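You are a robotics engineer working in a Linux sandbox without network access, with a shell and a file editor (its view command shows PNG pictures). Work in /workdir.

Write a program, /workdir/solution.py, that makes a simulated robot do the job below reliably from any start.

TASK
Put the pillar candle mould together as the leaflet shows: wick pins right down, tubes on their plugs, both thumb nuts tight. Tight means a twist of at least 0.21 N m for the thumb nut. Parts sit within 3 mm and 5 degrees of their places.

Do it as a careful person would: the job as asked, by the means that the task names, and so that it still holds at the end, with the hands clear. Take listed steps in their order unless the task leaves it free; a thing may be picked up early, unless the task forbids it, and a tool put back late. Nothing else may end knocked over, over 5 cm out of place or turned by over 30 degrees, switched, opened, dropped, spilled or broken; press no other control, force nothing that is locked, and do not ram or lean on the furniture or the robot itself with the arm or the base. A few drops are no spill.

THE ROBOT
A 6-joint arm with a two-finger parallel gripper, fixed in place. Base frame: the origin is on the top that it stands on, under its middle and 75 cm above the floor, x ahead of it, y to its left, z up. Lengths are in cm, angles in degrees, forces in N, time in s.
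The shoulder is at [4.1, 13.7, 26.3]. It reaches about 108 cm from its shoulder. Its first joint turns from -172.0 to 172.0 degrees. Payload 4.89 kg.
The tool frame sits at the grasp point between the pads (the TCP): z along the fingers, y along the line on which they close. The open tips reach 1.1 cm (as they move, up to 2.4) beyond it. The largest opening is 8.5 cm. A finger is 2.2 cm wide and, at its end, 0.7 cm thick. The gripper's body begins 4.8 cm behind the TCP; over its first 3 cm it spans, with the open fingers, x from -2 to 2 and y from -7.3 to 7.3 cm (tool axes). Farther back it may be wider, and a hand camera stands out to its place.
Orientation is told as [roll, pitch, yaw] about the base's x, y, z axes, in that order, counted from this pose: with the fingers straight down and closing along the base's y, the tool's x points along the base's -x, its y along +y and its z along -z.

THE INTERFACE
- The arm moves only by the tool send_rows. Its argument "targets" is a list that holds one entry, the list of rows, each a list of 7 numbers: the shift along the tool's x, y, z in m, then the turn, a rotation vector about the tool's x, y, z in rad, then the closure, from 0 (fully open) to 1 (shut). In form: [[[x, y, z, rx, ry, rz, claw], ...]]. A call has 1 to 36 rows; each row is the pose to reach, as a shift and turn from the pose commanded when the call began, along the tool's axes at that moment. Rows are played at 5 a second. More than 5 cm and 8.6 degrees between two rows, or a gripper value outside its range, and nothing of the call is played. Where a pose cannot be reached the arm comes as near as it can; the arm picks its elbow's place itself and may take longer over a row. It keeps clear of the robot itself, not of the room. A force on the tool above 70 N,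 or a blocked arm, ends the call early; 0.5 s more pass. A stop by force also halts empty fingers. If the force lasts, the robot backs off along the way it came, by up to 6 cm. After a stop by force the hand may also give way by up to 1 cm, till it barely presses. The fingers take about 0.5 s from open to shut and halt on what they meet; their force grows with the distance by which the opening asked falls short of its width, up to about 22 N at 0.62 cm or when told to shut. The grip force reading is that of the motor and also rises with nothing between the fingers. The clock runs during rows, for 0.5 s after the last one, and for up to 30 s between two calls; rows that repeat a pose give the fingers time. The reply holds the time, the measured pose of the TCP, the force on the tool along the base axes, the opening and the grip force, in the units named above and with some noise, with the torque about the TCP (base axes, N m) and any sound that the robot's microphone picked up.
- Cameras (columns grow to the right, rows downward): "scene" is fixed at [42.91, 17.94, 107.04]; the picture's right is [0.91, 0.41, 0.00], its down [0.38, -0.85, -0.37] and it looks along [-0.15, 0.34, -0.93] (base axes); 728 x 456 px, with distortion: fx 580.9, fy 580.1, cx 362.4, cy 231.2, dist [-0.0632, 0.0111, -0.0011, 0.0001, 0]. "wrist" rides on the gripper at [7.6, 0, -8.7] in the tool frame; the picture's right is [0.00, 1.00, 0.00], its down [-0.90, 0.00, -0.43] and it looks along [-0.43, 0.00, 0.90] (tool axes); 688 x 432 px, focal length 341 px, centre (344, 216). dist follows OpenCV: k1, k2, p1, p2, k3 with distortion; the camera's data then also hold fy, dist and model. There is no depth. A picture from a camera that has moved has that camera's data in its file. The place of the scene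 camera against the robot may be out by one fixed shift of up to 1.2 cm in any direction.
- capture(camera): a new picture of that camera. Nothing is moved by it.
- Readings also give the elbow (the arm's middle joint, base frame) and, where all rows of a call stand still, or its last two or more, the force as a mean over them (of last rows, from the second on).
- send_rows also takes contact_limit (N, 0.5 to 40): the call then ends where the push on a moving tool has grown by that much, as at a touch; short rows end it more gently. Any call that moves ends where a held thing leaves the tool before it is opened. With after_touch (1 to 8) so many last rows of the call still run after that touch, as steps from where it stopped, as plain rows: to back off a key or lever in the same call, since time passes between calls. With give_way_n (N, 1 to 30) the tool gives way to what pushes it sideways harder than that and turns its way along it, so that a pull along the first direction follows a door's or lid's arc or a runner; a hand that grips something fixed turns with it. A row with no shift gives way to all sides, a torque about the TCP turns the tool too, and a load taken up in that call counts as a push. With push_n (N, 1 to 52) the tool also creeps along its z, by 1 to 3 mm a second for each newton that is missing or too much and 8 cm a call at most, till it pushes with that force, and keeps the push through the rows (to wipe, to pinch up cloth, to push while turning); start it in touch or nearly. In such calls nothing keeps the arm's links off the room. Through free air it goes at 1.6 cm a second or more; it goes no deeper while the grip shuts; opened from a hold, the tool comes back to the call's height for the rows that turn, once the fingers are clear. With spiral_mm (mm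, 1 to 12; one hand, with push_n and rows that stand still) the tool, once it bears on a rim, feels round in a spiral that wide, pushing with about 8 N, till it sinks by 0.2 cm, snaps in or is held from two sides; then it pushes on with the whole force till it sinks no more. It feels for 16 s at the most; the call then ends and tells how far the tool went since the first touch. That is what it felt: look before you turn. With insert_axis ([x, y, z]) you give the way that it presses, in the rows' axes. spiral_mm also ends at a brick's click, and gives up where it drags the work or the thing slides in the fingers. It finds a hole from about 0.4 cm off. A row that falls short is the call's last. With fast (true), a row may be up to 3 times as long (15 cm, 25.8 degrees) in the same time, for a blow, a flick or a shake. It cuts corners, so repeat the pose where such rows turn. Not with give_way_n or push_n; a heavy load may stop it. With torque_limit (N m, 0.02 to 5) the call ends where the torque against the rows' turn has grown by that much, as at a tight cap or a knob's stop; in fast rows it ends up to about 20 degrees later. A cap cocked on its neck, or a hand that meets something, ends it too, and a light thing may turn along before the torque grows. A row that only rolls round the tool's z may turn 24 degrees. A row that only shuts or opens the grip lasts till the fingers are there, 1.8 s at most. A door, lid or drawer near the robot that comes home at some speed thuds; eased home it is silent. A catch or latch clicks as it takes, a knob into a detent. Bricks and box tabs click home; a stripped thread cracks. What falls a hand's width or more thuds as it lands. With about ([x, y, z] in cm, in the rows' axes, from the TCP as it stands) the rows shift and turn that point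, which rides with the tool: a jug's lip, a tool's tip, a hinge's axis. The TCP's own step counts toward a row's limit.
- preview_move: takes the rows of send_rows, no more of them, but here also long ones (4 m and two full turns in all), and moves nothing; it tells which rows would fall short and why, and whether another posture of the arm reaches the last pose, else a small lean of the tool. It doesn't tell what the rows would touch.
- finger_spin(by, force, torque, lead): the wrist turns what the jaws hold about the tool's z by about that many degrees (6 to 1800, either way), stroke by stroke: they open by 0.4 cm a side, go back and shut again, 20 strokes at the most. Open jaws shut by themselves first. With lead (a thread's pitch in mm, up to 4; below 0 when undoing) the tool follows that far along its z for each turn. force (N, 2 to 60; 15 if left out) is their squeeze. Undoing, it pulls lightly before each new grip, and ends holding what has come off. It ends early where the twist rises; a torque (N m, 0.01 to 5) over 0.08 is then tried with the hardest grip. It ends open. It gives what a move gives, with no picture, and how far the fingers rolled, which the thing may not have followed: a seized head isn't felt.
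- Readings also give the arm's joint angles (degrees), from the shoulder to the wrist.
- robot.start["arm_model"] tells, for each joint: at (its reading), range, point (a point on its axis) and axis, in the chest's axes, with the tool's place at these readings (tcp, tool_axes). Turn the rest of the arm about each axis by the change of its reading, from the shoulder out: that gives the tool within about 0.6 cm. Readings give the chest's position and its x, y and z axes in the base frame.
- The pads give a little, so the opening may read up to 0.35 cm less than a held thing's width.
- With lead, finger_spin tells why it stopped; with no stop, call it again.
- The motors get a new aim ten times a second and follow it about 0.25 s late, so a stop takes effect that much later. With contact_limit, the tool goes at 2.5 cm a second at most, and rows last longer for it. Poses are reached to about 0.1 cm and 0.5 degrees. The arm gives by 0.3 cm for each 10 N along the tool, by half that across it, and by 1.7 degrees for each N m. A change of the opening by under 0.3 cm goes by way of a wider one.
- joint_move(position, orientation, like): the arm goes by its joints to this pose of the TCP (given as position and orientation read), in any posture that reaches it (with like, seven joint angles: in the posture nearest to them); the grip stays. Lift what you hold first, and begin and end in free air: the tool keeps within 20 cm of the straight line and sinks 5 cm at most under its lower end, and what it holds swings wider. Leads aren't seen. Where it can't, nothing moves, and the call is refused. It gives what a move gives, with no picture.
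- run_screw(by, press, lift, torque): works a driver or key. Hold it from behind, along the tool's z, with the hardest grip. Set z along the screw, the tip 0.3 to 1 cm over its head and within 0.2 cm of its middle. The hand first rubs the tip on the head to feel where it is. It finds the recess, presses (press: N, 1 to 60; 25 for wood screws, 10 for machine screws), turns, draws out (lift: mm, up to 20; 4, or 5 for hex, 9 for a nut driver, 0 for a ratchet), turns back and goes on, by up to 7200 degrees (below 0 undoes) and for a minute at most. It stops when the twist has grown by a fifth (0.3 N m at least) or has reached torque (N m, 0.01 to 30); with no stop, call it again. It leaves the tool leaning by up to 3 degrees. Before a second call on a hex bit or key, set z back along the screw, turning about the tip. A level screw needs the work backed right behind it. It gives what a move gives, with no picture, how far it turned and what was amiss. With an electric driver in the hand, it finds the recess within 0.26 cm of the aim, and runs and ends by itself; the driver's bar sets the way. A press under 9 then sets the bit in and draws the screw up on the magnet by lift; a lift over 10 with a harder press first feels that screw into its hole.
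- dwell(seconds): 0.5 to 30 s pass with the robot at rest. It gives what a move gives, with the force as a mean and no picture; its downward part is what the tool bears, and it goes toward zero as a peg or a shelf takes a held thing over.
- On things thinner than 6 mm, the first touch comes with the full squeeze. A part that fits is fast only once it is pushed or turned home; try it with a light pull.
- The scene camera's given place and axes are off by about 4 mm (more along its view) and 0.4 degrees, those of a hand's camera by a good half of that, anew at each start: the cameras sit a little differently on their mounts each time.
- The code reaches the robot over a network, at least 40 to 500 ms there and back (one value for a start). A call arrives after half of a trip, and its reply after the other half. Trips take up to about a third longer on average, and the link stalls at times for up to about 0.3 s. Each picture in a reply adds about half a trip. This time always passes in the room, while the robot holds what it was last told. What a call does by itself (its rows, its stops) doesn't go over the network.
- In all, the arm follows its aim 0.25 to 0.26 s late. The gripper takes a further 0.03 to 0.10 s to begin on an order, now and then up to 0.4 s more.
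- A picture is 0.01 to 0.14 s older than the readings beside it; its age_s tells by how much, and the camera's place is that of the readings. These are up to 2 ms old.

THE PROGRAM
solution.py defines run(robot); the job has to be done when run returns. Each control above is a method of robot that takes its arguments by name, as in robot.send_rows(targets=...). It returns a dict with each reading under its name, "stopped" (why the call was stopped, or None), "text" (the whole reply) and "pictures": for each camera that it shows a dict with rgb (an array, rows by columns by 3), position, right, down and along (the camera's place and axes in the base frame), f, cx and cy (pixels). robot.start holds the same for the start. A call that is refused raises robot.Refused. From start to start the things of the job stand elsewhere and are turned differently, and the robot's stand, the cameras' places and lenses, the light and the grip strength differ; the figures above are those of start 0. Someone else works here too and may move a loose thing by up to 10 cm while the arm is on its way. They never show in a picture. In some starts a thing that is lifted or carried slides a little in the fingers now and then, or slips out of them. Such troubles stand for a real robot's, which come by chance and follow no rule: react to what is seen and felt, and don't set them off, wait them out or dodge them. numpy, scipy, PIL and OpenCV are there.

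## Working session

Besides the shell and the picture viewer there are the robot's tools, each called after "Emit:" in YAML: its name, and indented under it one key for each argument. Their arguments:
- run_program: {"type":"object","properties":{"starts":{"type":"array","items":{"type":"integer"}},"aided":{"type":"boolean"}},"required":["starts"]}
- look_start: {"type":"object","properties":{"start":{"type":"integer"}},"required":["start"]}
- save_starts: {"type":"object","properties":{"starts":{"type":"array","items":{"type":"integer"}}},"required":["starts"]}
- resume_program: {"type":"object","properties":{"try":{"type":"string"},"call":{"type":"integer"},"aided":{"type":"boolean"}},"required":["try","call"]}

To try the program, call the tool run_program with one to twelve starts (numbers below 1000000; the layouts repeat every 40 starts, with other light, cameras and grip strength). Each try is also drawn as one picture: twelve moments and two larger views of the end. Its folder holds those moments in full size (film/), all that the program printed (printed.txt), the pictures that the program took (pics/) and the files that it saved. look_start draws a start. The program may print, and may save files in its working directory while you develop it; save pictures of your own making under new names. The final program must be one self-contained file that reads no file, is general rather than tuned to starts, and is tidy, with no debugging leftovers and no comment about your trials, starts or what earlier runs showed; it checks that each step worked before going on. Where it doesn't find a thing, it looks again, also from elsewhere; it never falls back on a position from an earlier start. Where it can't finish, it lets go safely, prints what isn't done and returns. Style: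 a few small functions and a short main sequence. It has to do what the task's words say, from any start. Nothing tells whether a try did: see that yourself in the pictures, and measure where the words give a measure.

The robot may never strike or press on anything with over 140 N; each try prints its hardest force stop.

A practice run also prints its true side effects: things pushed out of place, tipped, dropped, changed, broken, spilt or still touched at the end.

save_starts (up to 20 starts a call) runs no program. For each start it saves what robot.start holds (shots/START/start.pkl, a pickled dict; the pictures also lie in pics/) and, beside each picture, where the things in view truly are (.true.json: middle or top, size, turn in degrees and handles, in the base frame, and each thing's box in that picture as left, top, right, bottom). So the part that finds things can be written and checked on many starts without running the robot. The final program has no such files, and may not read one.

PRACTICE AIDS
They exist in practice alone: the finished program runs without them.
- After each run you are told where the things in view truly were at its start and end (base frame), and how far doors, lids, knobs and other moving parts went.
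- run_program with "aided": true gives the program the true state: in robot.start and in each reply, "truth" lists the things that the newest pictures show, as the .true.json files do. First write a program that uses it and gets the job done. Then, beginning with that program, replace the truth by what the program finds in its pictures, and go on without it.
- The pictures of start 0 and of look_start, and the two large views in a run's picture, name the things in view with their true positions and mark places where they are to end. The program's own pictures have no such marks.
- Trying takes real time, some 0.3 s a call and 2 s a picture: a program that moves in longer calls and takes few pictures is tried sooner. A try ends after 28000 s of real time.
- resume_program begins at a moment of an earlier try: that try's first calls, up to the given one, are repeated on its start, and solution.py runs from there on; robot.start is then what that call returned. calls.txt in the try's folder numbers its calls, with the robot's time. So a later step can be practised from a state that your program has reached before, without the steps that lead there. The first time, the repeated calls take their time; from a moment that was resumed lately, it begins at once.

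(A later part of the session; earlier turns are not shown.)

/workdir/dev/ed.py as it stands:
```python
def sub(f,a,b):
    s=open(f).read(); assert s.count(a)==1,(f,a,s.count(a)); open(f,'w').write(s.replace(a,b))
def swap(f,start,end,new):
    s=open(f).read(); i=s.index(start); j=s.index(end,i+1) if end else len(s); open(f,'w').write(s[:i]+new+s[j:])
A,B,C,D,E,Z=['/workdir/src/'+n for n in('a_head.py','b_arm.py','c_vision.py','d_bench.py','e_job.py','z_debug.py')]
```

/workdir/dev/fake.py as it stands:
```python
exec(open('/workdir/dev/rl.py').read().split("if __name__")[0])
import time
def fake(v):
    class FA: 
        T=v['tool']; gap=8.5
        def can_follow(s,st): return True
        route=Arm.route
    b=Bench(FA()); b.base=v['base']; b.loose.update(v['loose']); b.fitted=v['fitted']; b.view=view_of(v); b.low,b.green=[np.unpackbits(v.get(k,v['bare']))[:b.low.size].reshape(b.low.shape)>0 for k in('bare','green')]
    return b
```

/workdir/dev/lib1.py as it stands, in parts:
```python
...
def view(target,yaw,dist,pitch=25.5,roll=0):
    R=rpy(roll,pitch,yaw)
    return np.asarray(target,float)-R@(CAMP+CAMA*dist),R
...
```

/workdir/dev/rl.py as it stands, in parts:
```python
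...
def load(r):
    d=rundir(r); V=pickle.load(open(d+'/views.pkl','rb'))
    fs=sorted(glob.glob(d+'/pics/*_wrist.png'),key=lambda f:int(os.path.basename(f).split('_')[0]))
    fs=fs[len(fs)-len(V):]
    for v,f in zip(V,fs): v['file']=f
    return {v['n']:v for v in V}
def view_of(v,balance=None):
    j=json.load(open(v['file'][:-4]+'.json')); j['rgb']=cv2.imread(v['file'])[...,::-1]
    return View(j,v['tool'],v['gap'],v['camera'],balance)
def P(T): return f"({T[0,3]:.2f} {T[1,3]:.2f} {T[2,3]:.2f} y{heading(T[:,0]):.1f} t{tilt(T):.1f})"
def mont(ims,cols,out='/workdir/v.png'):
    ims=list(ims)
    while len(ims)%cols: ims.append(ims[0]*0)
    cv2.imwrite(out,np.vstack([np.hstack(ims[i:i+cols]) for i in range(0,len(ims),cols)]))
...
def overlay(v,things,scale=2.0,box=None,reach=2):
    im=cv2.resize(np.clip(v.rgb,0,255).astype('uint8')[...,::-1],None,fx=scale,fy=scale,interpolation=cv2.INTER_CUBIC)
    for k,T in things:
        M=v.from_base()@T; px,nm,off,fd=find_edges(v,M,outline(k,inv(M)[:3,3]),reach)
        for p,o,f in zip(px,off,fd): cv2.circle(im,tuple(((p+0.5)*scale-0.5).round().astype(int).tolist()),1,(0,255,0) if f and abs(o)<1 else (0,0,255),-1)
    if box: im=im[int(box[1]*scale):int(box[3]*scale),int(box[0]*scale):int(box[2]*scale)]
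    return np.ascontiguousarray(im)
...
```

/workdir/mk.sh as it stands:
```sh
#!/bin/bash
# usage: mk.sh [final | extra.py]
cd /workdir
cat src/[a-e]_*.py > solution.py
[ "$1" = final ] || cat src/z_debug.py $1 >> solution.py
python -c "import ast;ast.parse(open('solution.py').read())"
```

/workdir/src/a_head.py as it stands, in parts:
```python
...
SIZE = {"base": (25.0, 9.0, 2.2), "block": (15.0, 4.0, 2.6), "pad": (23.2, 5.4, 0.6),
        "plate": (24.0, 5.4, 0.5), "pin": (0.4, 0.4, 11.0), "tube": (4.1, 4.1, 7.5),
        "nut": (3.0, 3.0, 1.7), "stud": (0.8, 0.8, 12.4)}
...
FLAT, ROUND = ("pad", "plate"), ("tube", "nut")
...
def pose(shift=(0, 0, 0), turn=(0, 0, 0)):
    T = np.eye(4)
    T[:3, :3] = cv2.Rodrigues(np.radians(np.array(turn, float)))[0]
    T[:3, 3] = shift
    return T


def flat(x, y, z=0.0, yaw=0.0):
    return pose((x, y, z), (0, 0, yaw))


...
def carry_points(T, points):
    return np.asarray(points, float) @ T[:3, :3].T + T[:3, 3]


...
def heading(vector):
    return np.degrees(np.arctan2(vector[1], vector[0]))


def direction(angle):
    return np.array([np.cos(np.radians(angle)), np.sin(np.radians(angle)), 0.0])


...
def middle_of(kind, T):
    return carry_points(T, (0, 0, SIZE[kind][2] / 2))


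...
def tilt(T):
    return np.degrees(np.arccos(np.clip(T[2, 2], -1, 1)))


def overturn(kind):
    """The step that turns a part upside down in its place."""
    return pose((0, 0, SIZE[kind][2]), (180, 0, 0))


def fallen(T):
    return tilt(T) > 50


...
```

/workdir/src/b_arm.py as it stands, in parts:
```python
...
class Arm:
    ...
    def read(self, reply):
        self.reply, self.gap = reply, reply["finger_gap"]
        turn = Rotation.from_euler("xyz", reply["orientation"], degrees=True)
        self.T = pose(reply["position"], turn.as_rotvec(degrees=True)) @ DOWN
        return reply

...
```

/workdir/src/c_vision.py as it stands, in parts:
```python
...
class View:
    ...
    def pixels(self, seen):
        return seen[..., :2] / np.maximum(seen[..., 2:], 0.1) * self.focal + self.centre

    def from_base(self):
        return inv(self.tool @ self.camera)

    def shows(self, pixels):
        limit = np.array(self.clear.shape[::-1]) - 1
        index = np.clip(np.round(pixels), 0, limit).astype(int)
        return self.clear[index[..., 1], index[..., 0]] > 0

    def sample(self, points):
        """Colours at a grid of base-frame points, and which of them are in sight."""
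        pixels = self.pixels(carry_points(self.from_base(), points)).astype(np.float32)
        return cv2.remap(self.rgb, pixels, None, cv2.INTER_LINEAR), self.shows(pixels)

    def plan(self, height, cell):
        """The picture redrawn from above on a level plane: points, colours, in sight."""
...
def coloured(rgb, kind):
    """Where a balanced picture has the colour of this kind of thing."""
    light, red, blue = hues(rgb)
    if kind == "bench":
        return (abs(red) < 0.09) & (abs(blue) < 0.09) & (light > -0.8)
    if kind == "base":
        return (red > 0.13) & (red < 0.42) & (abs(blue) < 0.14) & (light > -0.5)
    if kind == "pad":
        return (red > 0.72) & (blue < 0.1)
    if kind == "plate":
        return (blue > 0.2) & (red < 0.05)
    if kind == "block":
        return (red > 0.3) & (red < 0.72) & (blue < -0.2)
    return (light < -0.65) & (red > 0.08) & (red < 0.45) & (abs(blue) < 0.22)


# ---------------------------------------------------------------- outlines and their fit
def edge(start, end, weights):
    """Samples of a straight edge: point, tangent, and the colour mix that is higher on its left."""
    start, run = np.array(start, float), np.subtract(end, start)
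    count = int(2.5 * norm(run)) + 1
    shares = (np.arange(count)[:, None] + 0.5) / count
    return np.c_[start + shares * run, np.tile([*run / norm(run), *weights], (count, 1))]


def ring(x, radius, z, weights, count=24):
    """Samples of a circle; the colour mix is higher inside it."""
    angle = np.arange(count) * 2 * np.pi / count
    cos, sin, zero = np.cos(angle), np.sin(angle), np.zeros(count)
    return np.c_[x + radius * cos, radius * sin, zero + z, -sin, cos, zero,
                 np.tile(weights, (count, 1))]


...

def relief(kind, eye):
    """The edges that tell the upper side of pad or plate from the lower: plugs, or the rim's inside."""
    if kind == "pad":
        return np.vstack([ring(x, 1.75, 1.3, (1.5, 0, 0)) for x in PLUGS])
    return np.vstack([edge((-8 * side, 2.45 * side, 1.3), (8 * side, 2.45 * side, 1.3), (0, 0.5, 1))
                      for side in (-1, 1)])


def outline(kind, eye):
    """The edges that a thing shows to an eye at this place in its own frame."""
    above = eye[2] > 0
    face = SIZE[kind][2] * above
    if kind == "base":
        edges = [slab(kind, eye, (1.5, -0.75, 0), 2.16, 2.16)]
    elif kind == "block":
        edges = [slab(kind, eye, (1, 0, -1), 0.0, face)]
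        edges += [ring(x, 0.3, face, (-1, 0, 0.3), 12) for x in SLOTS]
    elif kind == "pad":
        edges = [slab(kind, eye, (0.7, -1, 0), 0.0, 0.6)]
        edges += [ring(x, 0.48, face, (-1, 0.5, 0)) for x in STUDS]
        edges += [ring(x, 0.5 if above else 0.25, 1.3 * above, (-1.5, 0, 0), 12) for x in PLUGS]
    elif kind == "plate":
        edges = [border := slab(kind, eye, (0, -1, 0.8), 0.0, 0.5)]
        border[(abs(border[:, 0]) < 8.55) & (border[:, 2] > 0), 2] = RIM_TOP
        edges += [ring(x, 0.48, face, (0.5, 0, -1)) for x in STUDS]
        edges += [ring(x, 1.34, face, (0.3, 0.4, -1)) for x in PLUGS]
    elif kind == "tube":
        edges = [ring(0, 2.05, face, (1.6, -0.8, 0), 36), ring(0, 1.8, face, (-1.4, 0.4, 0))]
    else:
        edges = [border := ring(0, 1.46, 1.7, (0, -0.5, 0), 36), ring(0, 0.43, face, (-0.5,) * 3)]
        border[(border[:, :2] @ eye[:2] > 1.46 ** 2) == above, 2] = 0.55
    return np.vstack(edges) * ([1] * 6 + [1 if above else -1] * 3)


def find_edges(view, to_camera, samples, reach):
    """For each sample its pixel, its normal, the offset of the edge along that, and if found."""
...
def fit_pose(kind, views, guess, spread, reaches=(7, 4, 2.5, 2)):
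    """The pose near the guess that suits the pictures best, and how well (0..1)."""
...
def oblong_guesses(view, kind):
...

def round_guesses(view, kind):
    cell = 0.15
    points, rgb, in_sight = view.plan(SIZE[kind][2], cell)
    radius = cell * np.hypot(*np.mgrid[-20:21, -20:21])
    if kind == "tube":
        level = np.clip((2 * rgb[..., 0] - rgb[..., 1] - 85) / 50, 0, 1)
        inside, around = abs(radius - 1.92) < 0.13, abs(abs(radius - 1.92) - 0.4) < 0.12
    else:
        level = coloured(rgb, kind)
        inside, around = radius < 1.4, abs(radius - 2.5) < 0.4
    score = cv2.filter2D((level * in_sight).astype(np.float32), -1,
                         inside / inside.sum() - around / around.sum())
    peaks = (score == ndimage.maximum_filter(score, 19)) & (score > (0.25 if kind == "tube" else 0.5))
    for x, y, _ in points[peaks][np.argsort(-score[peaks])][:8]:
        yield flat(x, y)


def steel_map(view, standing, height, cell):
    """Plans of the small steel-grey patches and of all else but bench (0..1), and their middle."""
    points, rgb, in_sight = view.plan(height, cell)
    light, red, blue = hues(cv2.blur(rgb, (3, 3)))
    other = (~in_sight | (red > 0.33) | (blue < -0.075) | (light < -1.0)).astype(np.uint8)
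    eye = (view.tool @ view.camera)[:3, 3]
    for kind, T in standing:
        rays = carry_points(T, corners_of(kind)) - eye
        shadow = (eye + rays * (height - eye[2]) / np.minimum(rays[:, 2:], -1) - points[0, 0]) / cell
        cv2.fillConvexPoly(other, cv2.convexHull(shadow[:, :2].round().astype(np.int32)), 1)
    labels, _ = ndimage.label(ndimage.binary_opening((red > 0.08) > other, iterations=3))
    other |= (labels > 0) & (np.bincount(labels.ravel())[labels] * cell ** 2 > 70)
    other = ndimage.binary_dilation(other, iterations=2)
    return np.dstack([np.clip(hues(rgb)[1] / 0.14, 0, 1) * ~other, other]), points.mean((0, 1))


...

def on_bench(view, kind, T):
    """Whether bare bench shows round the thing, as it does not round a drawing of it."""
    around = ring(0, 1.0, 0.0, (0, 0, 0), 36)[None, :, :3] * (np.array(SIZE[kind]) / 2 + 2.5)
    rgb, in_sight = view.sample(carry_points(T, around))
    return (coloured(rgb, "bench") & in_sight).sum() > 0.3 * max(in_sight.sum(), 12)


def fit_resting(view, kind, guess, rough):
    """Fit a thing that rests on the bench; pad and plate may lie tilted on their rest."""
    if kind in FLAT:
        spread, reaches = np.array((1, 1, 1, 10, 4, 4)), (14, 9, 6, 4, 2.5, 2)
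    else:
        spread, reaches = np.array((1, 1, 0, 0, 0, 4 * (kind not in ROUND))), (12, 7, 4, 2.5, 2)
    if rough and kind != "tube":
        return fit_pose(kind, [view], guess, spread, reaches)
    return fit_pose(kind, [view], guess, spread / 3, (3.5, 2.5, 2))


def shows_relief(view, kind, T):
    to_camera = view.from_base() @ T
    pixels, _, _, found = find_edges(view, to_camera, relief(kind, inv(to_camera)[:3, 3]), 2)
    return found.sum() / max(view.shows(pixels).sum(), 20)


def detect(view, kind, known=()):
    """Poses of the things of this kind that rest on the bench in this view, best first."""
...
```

View /workdir/v.png

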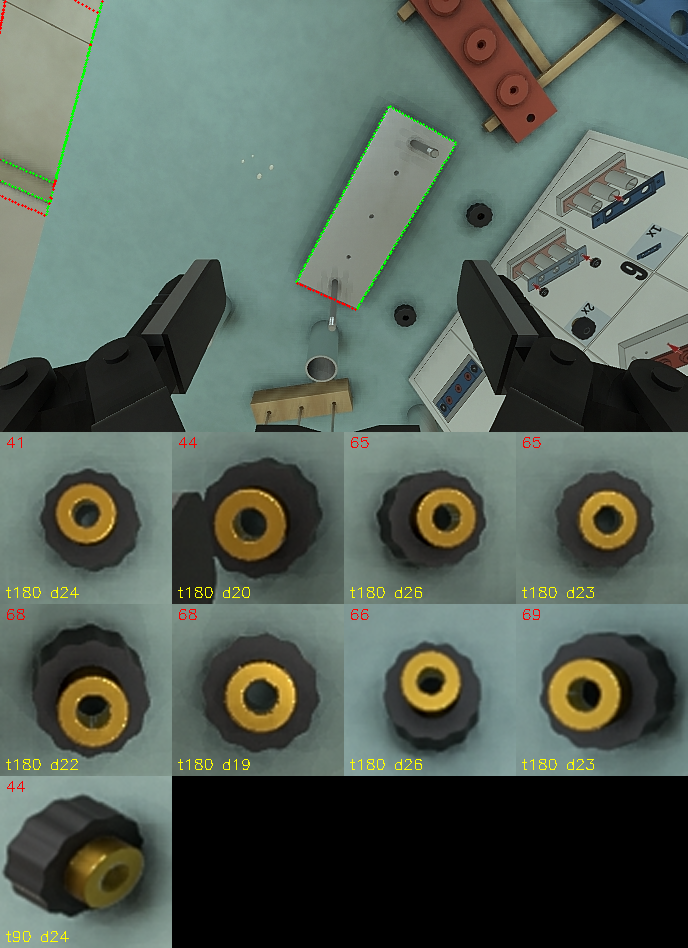

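```bash
cd /workdir && cat > /tmp/e.py <<'EOF'
exec(open('dev/ed.py').read())
sub(C,'''    if kind == "block":
        return (red > 0.3) & (red < 0.72) & (blue < -0.2)
''','''    if kind == "block":
        return (red > 0.3) & (red < 0.72) & (blue < -0.2)
    if kind == "boss":
        return (red > 0.25) & (red < 0.75) & (blue < -0.68)
''')
sub(C,'''def relief(kind, eye):''','''def drum(radius, low, high, eye, weights):
    """The silhouette of a cylinder between these heights."""
    ends = [ring(0, radius, z, np.multiply(weights, np.sign((eye[2] - z) * eye[2])), 36) for z in (low, high)]
    side_shows = ends[0][:, :2] @ eye[:2] > radius ** 2
    return np.vstack([ends[0][side_shows != (eye[2] < low)], ends[1][side_shows != (eye[2] > high)]])


def relief(kind, eye):''')
sub(C,'''        edges = [border := ring(0, 1.46, 1.7, (0, -0.5, 0), 36), ring(0, 0.43, face, (-0.5,) * 3)]
        border[(border[:, :2] @ eye[:2] > 1.46 ** 2) == above, 2] = 0.55
''','''        edges = [drum(1.46, 0.55, 1.7, eye, (0, -0.5, 0))]
        if abs(eye[2]) > 0.5 * norm(eye):
            edges.append(ring(0, 0.43, face, (-0.5,) * 3))
        if eye[2] < 0.3 * norm(eye):
            edges.append(drum(0.8, 0.0, 0.55, eye, (0.5, 0, -0.8)))
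''')
swap(C,'def round_guesses(','def steel_map(','''def round_guesses(view, kind):
    """Rough poses of standing tubes, or of nuts; a nut that shows its brass boss has fallen over."""
    cell = 0.15
    points, rgb, in_sight = view.plan(SIZE[kind][2], cell)
    radius, brass = cell * np.hypot(*np.mgrid[-20:21, -20:21]), coloured(rgb, "boss")
    if kind == "tube":
        level = np.clip((2 * rgb[..., 0] - rgb[..., 1] - 85) / 50, 0, 1)
        inside, around = abs(radius - 1.92) < 0.13, abs(abs(radius - 1.92) - 0.4) < 0.12
    else:
        level = coloured(rgb, kind) | brass
        inside, around = radius < 1.4, abs(radius - 2.5) < 0.4
    score = cv2.filter2D((level * in_sight).astype(np.float32), -1,
                         inside / inside.sum() - around / around.sum())
    peaks = (score == ndimage.maximum_filter(score, 19)) & (score > (0.25 if kind == "tube" else 0.42))
    for spot in points[peaks][np.argsort(-score[peaks])][:8]:
        if kind == "tube" or (norm(points[brass] - spot, axis=1) < 2).sum() * cell ** 2 < 0.3:
            yield flat(*spot[:2])
        else:
            yield flat(*spot[:2]) @ overturn(kind)
            yield from (flat(*spot[:2], 1.43, yaw) @ pose((-1, 0, 0), (0, 90, 0)) for yaw in range(0, 360, 30))


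''')
swap(C,'def on_bench(','def shows_relief(','''def on_bench(view, kind, T):
    """Whether bare bench shows round the thing, as it does not round a drawing or a patch of floor."""
    around = ring(0, 1.0, 0.0, (0, 0, 0), 36)[None, :, :3] * (np.array(SIZE[kind]) / 2 + 2.5)
    rgb, in_sight = view.sample(carry_points(T @ flat(0, 0, SIZE[kind][2] / 2), around) * (1, 1, 0))
    return (coloured(rgb, "bench") & in_sight).sum() > (20 if kind == "base" else 0.3 * max(in_sight.sum(), 12))


def fit_resting(view, kind, guess, rough):
    """Fit a thing that rests on the bench; pad and plate may lie tilted on their rest."""
    if kind in FLAT:
        spread, reaches = np.array((1, 1, 1, 10, 4, 4)), (14, 9, 6, 4, 2.5, 2)
    elif abs(guess[2, 2]) < 0.5:
        spread, reaches = np.array((0, 1, 1, 15, 0, 0)), (7, 4, 2.5, 2)
    else:
        spread, reaches = np.array((1, 1, 0, 0, 0, 4 * (kind not in ROUND))), (12, 7, 4, 2.5, 2)
    if rough and kind != "tube":
        return fit_pose(kind, [view], guess, spread, reaches)
    return fit_pose(kind, [view], guess, spread / 3, (3.5, 2.5, 2))


''')
EOF
python /tmp/e.py; cat > dev/t7.py <<'EOF'
exec(open('/workdir/dev/fake.py').read())
ims=[]
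for r in('023_start1','023_start7','023_start17'):
    V=load(r)
    for n,x in V.items():
        if x['by']!='look_at' or n<33: continue
        w=view_of(x); t0=time.time(); D=detect(w,'nut'); dt=time.time()-t0
        for t in x['truth']:
            if t['name']=='nut':
                p=w.pixels(carry_points(w.from_base(),t['centre'])); d=norm(carry_points(w.from_base(),t['centre']))
                if not w.shows(p): continue
                m=[T for T in D if norm(middle_of('nut',T)-t['centre'])<2.5]
                print(r,n,'d%.0f'%d,p.round(),t['centre'],t['yaw'],t['tilt'],[(middle_of('nut',T)-t['centre'],round(tilt(T)),round(heading(T[:,2])),round(fit_resting(w,'nut',T,False)[1],2)) for T in m],len(D),round(dt,2))
                if t['tilt']>50 and 40<p[0]<648 and 40<p[1]<392: ims.append(overlay(w,[('nut',T) for T in m],2,[int(p[0])-40,int(p[1])-40,int(p[0])+40,int(p[1])+40]))
mont(ims,7)
EOF
python dev/t7.py | sed 's/np.float64//; s/array//'
```

```text
023_start1 38 d41 [116. 248.] [14.5, 62.6, 0.9] 125.0 0 [(([ 0.02,  0.11, -0.05]), 0, 153, (1.0))] 2 0.11
023_start1 38 d33 [305. 157.] [29.3, 47.7, 0.9] 80.0 180 [(([ 0.02,  0.01, -0.05]), 180, 70, (0.8))] 2 0.11
023_start1 41 d33 [ 13. 265.] [14.5, 62.6, 0.9] 125.0 0 [(([ 0.02,  0.08, -0.05]), 0, -5, (1.0))] 2 0.09
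023_start1 41 d24 [290. 133.] [29.3, 47.7, 0.9] 80.0 180 [(([ 0.04, -0.03, -0.05]), 180, -131, (0.81))] 2 0.09
023_start1 44 d20 [252. 278.] [29.3, 47.7, 0.9] 80.0 180 [(([ 0.03, -0.  , -0.05]), 180, -155, (0.79))] 1 0.06
023_start1 62 d35 [450. 205.] [23.3, 42.6, 0.9] -156.0 180 [(([-0.05, -0.04, -0.05]), 180, -126, (0.95))] 2 0.15
023_start1 62 d34 [370. 220.] [29.3, 47.7, 0.9] 80.0 180 [(([-0.04, -0.02, -0.05]), 180, 159, (0.91))] 2 0.15
023_start1 65 d26 [497. 201.] [23.3, 42.6, 0.9] -156.0 180 [(([-0.06, -0.09, -0.05]), 180, -54, (0.77))] 1 0.11
023_start1 65 d23 [384. 223.] [29.3, 47.7, 0.9] 80.0 180 [] 1 0.11
023_start1 68 d22 [371. 391.] [23.3, 42.6, 0.9] -156.0 180 [(([-0.04, -0.08, -0.05]), 180, -133, (0.68))] 2 0.11
023_start1 68 d19 [339. 256.] [29.3, 47.7, 0.9] 80.0 180 [(([-0.  , -0.06, -0.05]), 180, 42, (0.61))] 2 0.11
023_start7 38 d35 [474. 136.] [0.3, -46.5, 0.9] 70.0 180 [(([-0.02,  0.05, -0.05]), 180, -14, (0.72))] 1 0.08
023_start7 41 d27 [523. 106.] [0.3, -46.5, 0.9] 70.0 180 [(([-0.05,  0.06, -0.05]), 180, -26, (0.65))] 1 0.06
023_start7 63 d33 [325.  96.] [0.3, -46.5, 0.9] 70.0 180 [(([ 0.02, -0.  , -0.05]), 180, 17, (0.62))] 2 0.16
023_start7 63 d40 [586.  62.] [-2.7, -22.9, 0.9] 71.0 180 [(([-0.15, -0.04, -0.05]), 180, -74, (0.72))] 2 0.16
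023_start7 66 d26 [322.  51.] [0.3, -46.5, 0.9] 70.0 180 [(([ 0.  , -0.01, -0.05]), 180, -18, (0.69))] 1 0.18
023_start7 66 d35 [670.   9.] [-2.7, -22.9, 0.9] 71.0 180 [] 1 0.18
023_start7 69 d23 [139. 252.] [0.3, -46.5, 0.9] 70.0 180 [(([-0.01,  0.01, -0.05]), 180, -21, (0.67))] 1 0.06
023_start17 38 d45 [207. 400.] [40.9, -59.6, 0.9] 81.0 0 [(([ 0.02, -0.04, -0.05]), 0, 3, (1.0))] 1 0.09
023_start17 38 d33 [364.  68.] [3.1, -55.7, 1.4] 81.0 90 [] 1 0.09
023_start17 41 d27 [370.  13.] [3.1, -55.7, 1.4] 81.0 90 [(([-0.04,  0.04,  0.03]), 90, 170, (0.85))] 1 0.06
023_start17 44 d24 [ 95. 183.] [3.1, -55.7, 1.4] 81.0 90 [(([-0.01,  0.07,  0.03]), 90, 171, (0.76))] 1 0.06
023_start17 62 d35 [226. 106.] [3.1, -55.7, 1.4] 81.0 90 [] 0 0.09
023_start17 65 d28 [185.  61.] [3.1, -55.7, 1.4] 81.0 90 [(([-0.  ,  0.05,  0.03]), 90, 170, (0.89))] 1 0.07
```

View /workdir/v.png

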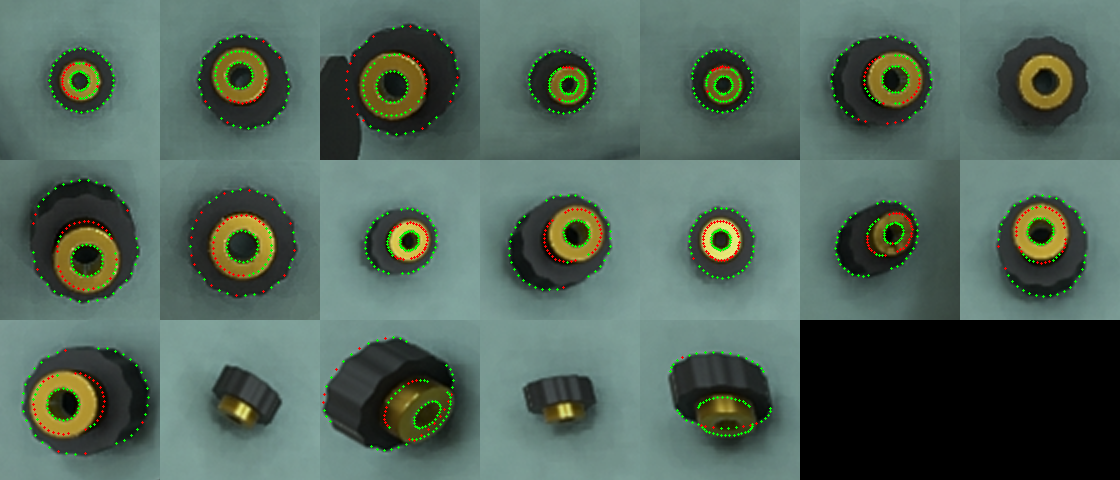

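```bash
cd /workdir && cat > /tmp/e.py <<'EOF'
exec(open('dev/ed.py').read())
swap(C,'def drum(','def relief(','''def drum(radius, low, high, eye, weights):
    """The silhouette of a cylinder between these heights; the colour mix is higher inside it."""
    lower, upper = (ring(0, radius, z, np.sign(eye[2] - z) * weights, 36) for z in (low, high))
    side_shows, right = lower[:, :2] @ eye[:2] > radius ** 2, radius * direction(heading(eye) + 90)[:2]
    edges = [lower[side_shows != (eye[2] < low)], upper[side_shows != (eye[2] > high)]]
    if abs(eye[2]) < norm(eye[:2]):
        edges += [edge((*right, low), (*right, high), weights), edge((*-right, high), (*-right, low), weights)]
    return np.vstack(edges)


''')
sub(C,'''        edges = [drum(1.46, 0.55, 1.7, eye, (0, -0.5, 0))]
        if abs(eye[2]) > 0.5 * norm(eye):
            edges.append(ring(0, 0.43, face, (-0.5,) * 3))
        if eye[2] < 0.3 * norm(eye):
            edges.append(drum(0.8, 0.0, 0.55, eye, (0.5, 0, -0.8)))
    return np.vstack(edges) * ([1] * 6 + [1 if above else -1] * 3)
''','''        edges = [drum(1.46, 0.55, 1.7, eye, mirror * np.array((0, -0.5, 0)))]
        if abs(eye[2]) > 0.5 * norm(eye):
            edges.append(ring(0, 0.43, face, (-0.5,) * 3))
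            edges += [] if above else [ring(0, 0.88, 0.0, (0.5, 0, -0.8))]
    return np.vstack(edges) * ([1] * 6 + [mirror] * 3)
''')
sub(C,'''    face = SIZE[kind][2] * above
''','''    face, mirror = (SIZE[kind][2], 1) if above else (0.0, -1)
''')
EOF
python /tmp/e.py; python dev/t7.py | sed 's/np.float64//; s/array//' | cut -c1-150; python - <<'EOF'
exec(open('/workdir/dev/fake.py').read())
V=load('023_start17')
for n in(38,62):
    w=view_of(V[n]); print([P(T) for T in round_guesses(w,'nut')][:5])
    points, rgb, in_sight = w.plan(1.7, .15); b=coloured(rgb,'boss'); print((norm(points[b]-(3.1,-55.7,1.7),axis=1)<2).sum()*.0225)
    print([round(fit_resting(w,'nut',T,True)[1],2) for T in round_guesses(w,'nut')])
EOF
```

```text
023_start1 38 d41 [116. 248.] [14.5, 62.6, 0.9] 125.0 0 [(([ 0.02,  0.11, -0.05]), 0, 153, (1.0))] 2 0.08
023_start1 38 d33 [305. 157.] [29.3, 47.7, 0.9] 80.0 180 [(([ 0.02,  0.01, -0.05]), 180, -41, (0.77))] 2 0.08
023_start1 41 d33 [ 13. 265.] [14.5, 62.6, 0.9] 125.0 0 [(([ 0.02,  0.08, -0.05]), 0, -5, (1.0))] 2 0.06
023_start1 41 d24 [290. 133.] [29.3, 47.7, 0.9] 80.0 180 [(([ 0.03, -0.04, -0.05]), 180, -117, (0.73))] 2 0.06
023_start1 44 d20 [252. 278.] [29.3, 47.7, 0.9] 80.0 180 [(([ 0.03, -0.01, -0.05]), 180, -144, (0.79))] 1 0.05
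023_start1 62 d35 [450. 205.] [23.3, 42.6, 0.9] -156.0 180 [(([-0.06, -0.04, -0.05]), 180, -124, (0.87))] 2 0.1
023_start1 62 d34 [370. 220.] [29.3, 47.7, 0.9] 80.0 180 [(([-0.04, -0.02, -0.05]), 180, -121, (0.92))] 2 0.1
023_start1 65 d26 [497. 201.] [23.3, 42.6, 0.9] -156.0 180 [(([-0.07, -0.07, -0.05]), 180, 137, (0.71))] 2 0.09
023_start1 65 d23 [384. 223.] [29.3, 47.7, 0.9] 80.0 180 [(([-0.03, -0.07, -0.05]), 180, 11, (0.63))] 2 0.09
023_start1 68 d22 [371. 391.] [23.3, 42.6, 0.9] -156.0 180 [(([-0.04, -0.06, -0.05]), 180, 179, (0.71))] 2 0.08
023_start1 68 d19 [339. 256.] [29.3, 47.7, 0.9] 80.0 180 [(([-0.01, -0.05, -0.05]), 180, 23, (0.63))] 2 0.08
023_start7 38 d35 [474. 136.] [0.3, -46.5, 0.9] 70.0 180 [(([-0.03,  0.06, -0.05]), 180, -29, (0.74))] 1 0.07
023_start7 41 d27 [523. 106.] [0.3, -46.5, 0.9] 70.0 180 [(([-0.05,  0.06, -0.05]), 180, -22, (0.81))] 1 0.05
023_start7 63 d33 [325.  96.] [0.3, -46.5, 0.9] 70.0 180 [(([ 0.02, -0.01, -0.05]), 180, 22, (0.69))] 2 0.13
023_start7 63 d40 [586.  62.] [-2.7, -22.9, 0.9] 71.0 180 [(([-0.14, -0.03, -0.05]), 180, -95, (0.73))] 2 0.13
023_start7 66 d26 [322.  51.] [0.3, -46.5, 0.9] 70.0 180 [(([ 0.01, -0.01, -0.05]), 180, -24, (0.74))] 1 0.14
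023_start7 66 d35 [670.   9.] [-2.7, -22.9, 0.9] 71.0 180 [] 1 0.14
023_start7 69 d23 [139. 252.] [0.3, -46.5, 0.9] 70.0 180 [(([-0.01,  0.  , -0.05]), 180, -27, (0.74))] 1 0.05
023_start17 38 d45 [207. 400.] [40.9, -59.6, 0.9] 81.0 0 [(([ 0.02, -0.04, -0.05]), 0, 3, (1.0))] 2 0.08
023_start17 38 d33 [364.  68.] [3.1, -55.7, 1.4] 81.0 90 [(([-0.52,  0.16,  0.03]), 90, -9, (0.81))] 2 0.08
023_start17 41 d27 [370.  13.] [3.1, -55.7, 1.4] 81.0 90 [(([-0.02,  0.04,  0.03]), 90, 170, (0.74))] 1 0.05
023_start17 44 d24 [ 95. 183.] [3.1, -55.7, 1.4] 81.0 90 [(([-0.02,  0.07,  0.03]), 90, 169, (0.72))] 1 0.05
023_start17 62 d35 [226. 106.] [3.1, -55.7, 1.4] 81.0 90 [(([-0.54,  0.16,  0.03]), 90, -11, (0.79))] 1 0.07
023_start17 65 d28 [185.  61.] [3.1, -55.7, 1.4] 81.0 90 [(([-0.5 ,  0.16,  0.03]), 90, -10, (0.71))] 1 0.05
['(33.35 -72.73 0.00 y0.0 t0.0)', '(40.70 -59.38 0.00 y0.0 t0.0)', '(2.90 -55.63 1.70 y0.0 t180.0)', '(1.90 -55.63 1.43 y0.0 t90.0)', '(2.03 -56.13 1.43 y30.0 t90.0)']
0.765
[np.float64(0.28), np.float64(1.0), np.float64(0.4), np.float64(0.81), np.float64(0.52), np.float64(0.43), np.float64(0.19), np.float64(0.29), np.float64(0.76), np.float64(0.81), np.float64(0.52), np.float64(0.31), np.float64(0.19), np.float64(0.36), np.float64(0.81)]
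['(11.81 -79.49 0.00 y0.0 t0.0)', '(9.71 -15.74 0.00 y0.0 t0.0)', '(2.96 -55.64 1.70 y0.0 t180.0)', '(1.96 -55.64 1.43 y0.0 t90.0)', '(2.09 -56.14 1.43 y30.0 t90.0)']
0.6074999999999999
[np.float64(0.37), np.float64(0.11), np.float64(0.38), np.float64(0.79), np.float64(0.43), np.float64(0.5), np.float64(0.31), np.float64(0.38), np.float64(0.79), np.float64(0.79), np.float64(0.55), np.float64(0.4), np.float64(0.33), np.float64(0.36), np.float64(0.79)]
```

```bash
cd /workdir && cat > /tmp/e.py <<'EOF'
exec(open('dev/ed.py').read())
swap(C,'''        if kind == "tube" or (norm(points[brass]''','def steel_map(','''        boss = points[brass & (norm(points - spot, axis=-1) < 2)]
        if kind == "tube" or len(boss) * cell ** 2 < 0.25:
            yield flat(*spot[:2])
        else:
            yield flat(*spot[:2]) @ overturn(kind)
            for yaw in heading(spot - boss.mean(0)) + np.array([-40, -20, 0, 20, 40]):
                yield flat(*spot[:2], 1.43, yaw) @ pose((-1, 0, 0), (0, 90, 0))


''')
EOF
python /tmp/e.py; python - <<'EOF'
exec(open('/workdir/dev/fake.py').read())
for r,n in(('023_start1',41),('023_start1',44),('023_start1',68),('023_start7',69),('023_start7',41)):
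    w=view_of(load(r)[n])
    for T in detect(w,'nut'):
        if not fallen(T): continue
        M=w.from_base()@T; s=outline('nut',inv(M)[:3,3]); px,nm,off,fd=find_edges(w,M,s,2.5); k=M[2,3]/w.focal
        print([(round(float(off[a:b][fd[a:b]].mean()*k),3),round(float(off[a:b][fd[a:b]].std()),2),int(fd[a:b].sum())) for a,b in((0,36),(36,60),(60,84))], fit_pose('nut',[w],T,(.3,.3,.3,0,0,0),(3,2,2))[1])
EOF
```

```text
[(-0.025, 0.45, 36), (0.002, 0.16, 24), (-0.061, 1.06, 24)] 0.7380952380952381
[(-0.024, 0.56, 27), (0.002, 0.14, 24), (-0.005, 1.12, 21)] 0.8082191780821918
[(-0.018, 0.68, 36), (-0.012, 0.3, 24), (-0.028, 1.05, 24)] 0.7738095238095238
[(-0.037, 0.6, 35), (-0.016, 0.33, 24), (-0.055, 0.57, 24)] 0.9404761904761905
[(-0.008, 0.55, 35), (0.0, 0.18, 24), (-0.062, 0.78, 24)] 0.7976190476190477
[(-0.008, 0.46, 36), (0.008, 0.11, 24), (-0.072, 0.96, 24)] 0.7976190476190477
```

```bash
cd /workdir && sed -i 's/ring(0, 0.88, 0.0, (0.5, 0, -0.8))/ring(0, 0.85, 0.0, (0.5, 0.5, 0))/' src/c_vision.py && python dev/t7.py | sed 's/np.float64//; s/array//' | cut -c1-150 | awk '{print $1,$2,$3,$(NF-8),$(NF-7),$(NF-6),$(NF-5),$(NF-4),$(NF-3),$(NF-2)}'; cat > dev/t8.py <<'EOF'
exec(open('/workdir/dev/fake.py').read())
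for d in sorted(glob.glob('/workdir/runs/0*')):
    try: V=load(os.path.basename(d))
    except Exception as e: continue
    for n,x in V.items():
        if x.get('by')!='find_base': continue
        w=view_of(x); out=[]
        for g in oblong_guesses(w,'base'):
            T,m=fit_resting(w,'base',g,True)
            if m>0.5:
                around = ring(0, 1.0, 0.0, (0, 0, 0), 36)[None, :, :3] * (np.array(SIZE['base']) / 2 + 2.5)
                rgb, s = w.sample(carry_points(T, around)); out.append(f"{P(T)} m{m:.2f} n{(coloured(rgb,'bench')&s).sum()}")
        print(os.path.basename(d),n,*out)
EOF
python dev/t8.py | sort -t_ -k2 | awk '!s[substr($1,5)]++'
```

```text
023_start1 38 d41 [(([ 0.02, 0.11, -0.05]), 0, 153, (1.0))]
023_start1 38 d33 0.03, 0. , -0.05]), 180, 94, (1.0))]
023_start1 41 d33 [(([ 0.02, 0.08, -0.05]), 0, -5, (1.0))]
023_start1 41 d24 [(([ 0.04, -0.04, -0.05]), 180, 31, (0.94))]
023_start1 44 d20 [(([ 0.03, -0.02, -0.05]), 180, 134, (0.65))]
023_start1 62 d35 180 [(([-0.07, -0.04, -0.05]), 180, -143, (0.99))]
023_start1 62 d34 180 [(([-0.03, -0.03, -0.05]), 180, 163, (0.98))]
023_start1 65 d26 180 [(([-0.06, -0.09, -0.05]), 180, -146, (0.92))]
023_start1 65 d23 180 [(([-0.03, -0.07, -0.05]), 180, 45, (0.82))]
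023_start1 68 d22 180 [(([-0.04, -0.07, -0.05]), 180, -148, (0.93))]
023_start1 68 d19 [(([-0. , -0.05, -0.05]), 180, 40, (0.83))]
023_start7 38 d35 180 [(([-0.02, 0.06, -0.05]), 180, 16, (1.0))]
023_start7 41 d27 180 [(([-0.05, 0.06, -0.05]), 180, -7, (0.94))]
023_start7 63 d33 0.02, -0. , -0.05]), 180, 24, (0.98))]
023_start7 63 d40 180 [(([-0.14, -0.05, -0.05]), 180, 134, (0.99))]
023_start7 66 d26 [(([ 0.01, -0.01, -0.05]), 180, -39, (0.98))]
023_start7 66 d35 9.] [-2.7, -22.9, 0.9] 71.0 180 []
023_start7 69 d23 , 0. , -0.05]), 180, -34, (0.92))]
023_start17 38 d45 [(([ 0.02, -0.04, -0.05]), 0, 3, (1.0))]
023_start17 38 d33 90 [(([0.02, 0.07, 0.03]), 90, 171, (0.81))]
023_start17 41 d27 90 [(([-0.02, 0.04, 0.03]), 90, 170, (0.74))]
023_start17 44 d24 [(([-0. , 0.07, 0.03]), 90, 169, (0.76))]
023_start17 62 d35 [(([0. , 0.06, 0.03]), 90, 169, (0.79))]
023_start17 65 d28 90 [(([0.03, 0.05, 0.03]), 90, 169, (0.71))]
017_start0 2 (18.69 51.39 -0.00 y44.9 t0.0) m0.99 n31
023_start1 2 (18.70 51.03 -0.00 y45.3 t0.0) m0.97 n31
018_start11 2 (22.90 -45.20 -0.00 y89.8 t0.0) m0.87 n30
015_start12 2 (51.35 24.98 0.00 y45.1 t0.0) m0.83 n12 (49.45 23.07 0.00 y45.1 t0.0) m0.84 n11 (51.35 24.98 0.00 y45.1 t0.0) m0.83 n12 (19.04 50.89 -0.00 y45.0 t0.0) m0.99 n32
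015_start17 2 (27.96 -49.91 -0.00 y89.8 t0.0) m0.94 n30
015_start19 2 (27.72 -39.53 -0.00 y89.9 t0.0) m0.98 n28
015_start20 2 (51.13 -12.16 0.00 y135.1 t0.0) m0.99 n29
017_start21 2 (18.90 50.89 -0.00 y44.9 t0.0) m0.87 n32 (18.90 50.89 -0.00 y44.9 t0.0) m0.87 n32 (18.90 50.89 -0.00 y44.9 t0.0) m0.87 n32
017_start22 2 (22.58 -49.46 -0.00 y89.9 t0.0) m0.99 n31
018_start24 2 (22.68 -44.63 0.00 y90.1 t0.0) m0.99 n30
015_start3 2 (28.02 -44.61 -0.00 y89.9 t0.0) m0.99 n30
021_start34 2 (22.66 -49.40 -0.00 y90.1 t0.0) m0.87 n32
017_start36 2 (28.14 -49.82 0.00 y90.0 t0.0) m0.99 n29
017_start5 2 (22.89 -49.58 0.00 y89.9 t0.0) m0.99 n30
021_start6 2 (27.76 -49.69 0.00 y90.1 t0.0) m0.88 n27
023_start7 2 (22.78 -49.75 -0.00 y89.9 t0.0) m0.99 n30
```

```bash
cd /workdir && C='bench.loose["nut"]=[]; bench.note(bench.view)
for x in STUDS: fit_part(bench,"nut",x)'; python dev/state.py 023_start1 68 "$C" 023_start17 68 "$C" 023_start7 69 "$C" && ./mk.sh dev/x_state.py
```

```text
(no output)
```

Emit:
resume_program:
  try: "023_start1"
  call: 68
  aided: true

```text
start 1: the program ran to its end; ended at 324 s after 126 calls; force stops 0; side effects: none; picture: runs/024_start1/film.png
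truly, at the start (base frame, cm): red sealing pad middle [3.1, 36.3, 1.9], turned 157.0 degrees; blue pouring plate middle [-0.6, 27.5, 1.9], turned 157.0 degrees; wick pin middle [52.3, 65.5, 6.1], turned 32.0 degrees; mould tube middle [37.6, 48.7, 3.8], turned -101.0 degrees; wick pin middle [49.7, 69.8, 6.1], turned 32.0 degrees; mould tube middle [39.4, 63.7, 3.8], turned 22.0 degrees; wick pin middle [47.0, 74.0, 6.1], turned 32.0 degrees; mould tube middle [32.5, 75.8, 3.8], turned -41.0 degrees; thumb nut middle [14.5, 62.6, 0.9], turned 125.0 degrees; thumb nut middle [27.8, 70.4, 0.9], turned -121.0 degrees
truly, at the end (base frame, cm): red sealing pad middle [3.1, 36.3, 1.9], turned 157.0 degrees; blue pouring plate middle [-0.6, 27.5, 1.9], turned 157.0 degrees; wick pin middle [52.3, 65.5, 6.1], turned 32.0 degrees; mould tube middle [37.6, 48.7, 3.8], turned -101.0 degrees; wick pin middle [49.7, 69.8, 6.1], turned 32.0 degrees; mould tube middle [39.4, 63.7, 3.8], turned 22.0 degrees; wick pin middle [47.0, 74.0, 6.1], turned 32.0 degrees; mould tube middle [32.5, 75.8, 3.8], turned -41.0 degrees; thumb nut middle [26.2, 58.4, 12.4], turned -98.0 degrees; mould base middle [19.0, 51.2, 6.2], turned 45.0 degrees; leaflet middle [-3.5, 68.4, 13.3], turned 41.0 degrees; pin block middle [49.6, 69.8, 1.3], turned 32.0 degrees; plate rest middle [1.2, 31.9, 0.6], turned 67.0 degrees; ivory pillar candle middle [16.1, 96.4, 3.4], turned 45.0 degrees
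```

Emit:
resume_program:
  try: "023_start17"
  call: 68
  aided: true

```text
start 17: the program ran to its end; ended at 753 s after 409 calls; force stops 0; side effects: none; picture: runs/025_start17/film.png
truly, at the start (base frame, cm): red sealing pad middle [25.2, -27.8, 1.9], turned 26.0 degrees; blue pouring plate middle [40.0, -9.8, 0.7], turned 144.0 degrees; wick pin middle [25.7, -86.9, 6.1], turned -52.0 degrees; mould tube middle [11.7, -74.2, 3.8], turned -124.0 degrees; wick pin middle [29.6, -83.8, 6.1], turned -52.0 degrees; mould tube middle [29.4, -69.8, 3.8], turned 129.0 degrees; wick pin middle [33.6, -80.7, 6.1], turned -52.0 degrees; mould tube middle [51.3, -77.3, 3.8], turned 57.0 degrees; thumb nut middle [40.9, -59.6, 0.9], turned 81.0 degrees; thumb nut middle [43.6, -73.7, 0.9], turned 169.0 degrees; mould base middle [27.8, -49.6, 6.2], turned -90.0 degrees; plate rest middle [21.4, -23.1, 0.6], turned -73.0 degrees
truly, at the end (base frame, cm): red sealing pad middle [25.2, -27.8, 1.9], turned 26.0 degrees; blue pouring plate middle [40.0, -9.8, 0.7], turned 144.0 degrees; wick pin middle [25.7, -86.9, 6.1], turned -52.0 degrees; mould tube middle [11.7, -74.2, 3.8], turned -124.0 degrees; wick pin middle [29.6, -83.8, 6.1], turned -52.0 degrees; mould tube middle [30.4, -70.0, 3.8], turned 128.0 degrees; wick pin middle [33.6, -80.7, 6.1], turned -52.0 degrees; mould tube middle [51.3, -77.3, 3.8], turned 57.0 degrees; thumb nut middle [6.5, -64.9, 1.2], turned -6.0 degrees; thumb nut middle [27.8, -39.4, 12.4], turned 52.0 degrees; mould base middle [27.8, -49.6, 6.2], turned -90.0 degrees; leaflet middle [58.0, -48.3, 13.3], turned -91.0 degrees; plate rest middle [21.4, -23.1, 0.6], turned -73.0 degrees; pin block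 middle [29.7, -83.7, 1.3], turned -52.0 degrees
Trying again: no nut was found.
Trying again: no nut was found.
Trying again: no nut was found.
Trying again: no nut was found.
Trying again: no nut was found.
Trying again: no nut was found.
Trying again: no nut was found.
!! TROUBLE in locate no nut was found
!! TROUBLE in locate no nut was found
!! TROUBLE in locate no nut was found
!! TROUBLE in locate no nut was found
!! TROUBLE in locate no nut was found
!! TROUBLE in locate no nut was found
!! TROUBLE in locate no nut was found
!! ENDED the nut could not be fitted
```

```bash
cd /workdir; ./sm 024; ./sm 025
```

```text
== 024_start1:  -0.02 laid nut #21 -0.02 laid nut #42 0.30 laid nut #61 -0.01 nut; laid nut #102 -0.01 nut;
== 025_start17: laid nut #29 -0.07 laid nut #49 0.30 laid nut #71 0.05 nut; !! TROUBLE in locate no nut was found !! TROUBLE in locate no nut was found !! TROUBLE in locate no nut was found !! TROUBLE in locate no nut was found !! TROUBLE in locate no nut was found !! TROUBLE in locate no nut was found !! TROUBLE in locate no nut was found !! ENDED the nut could not be fitted
```

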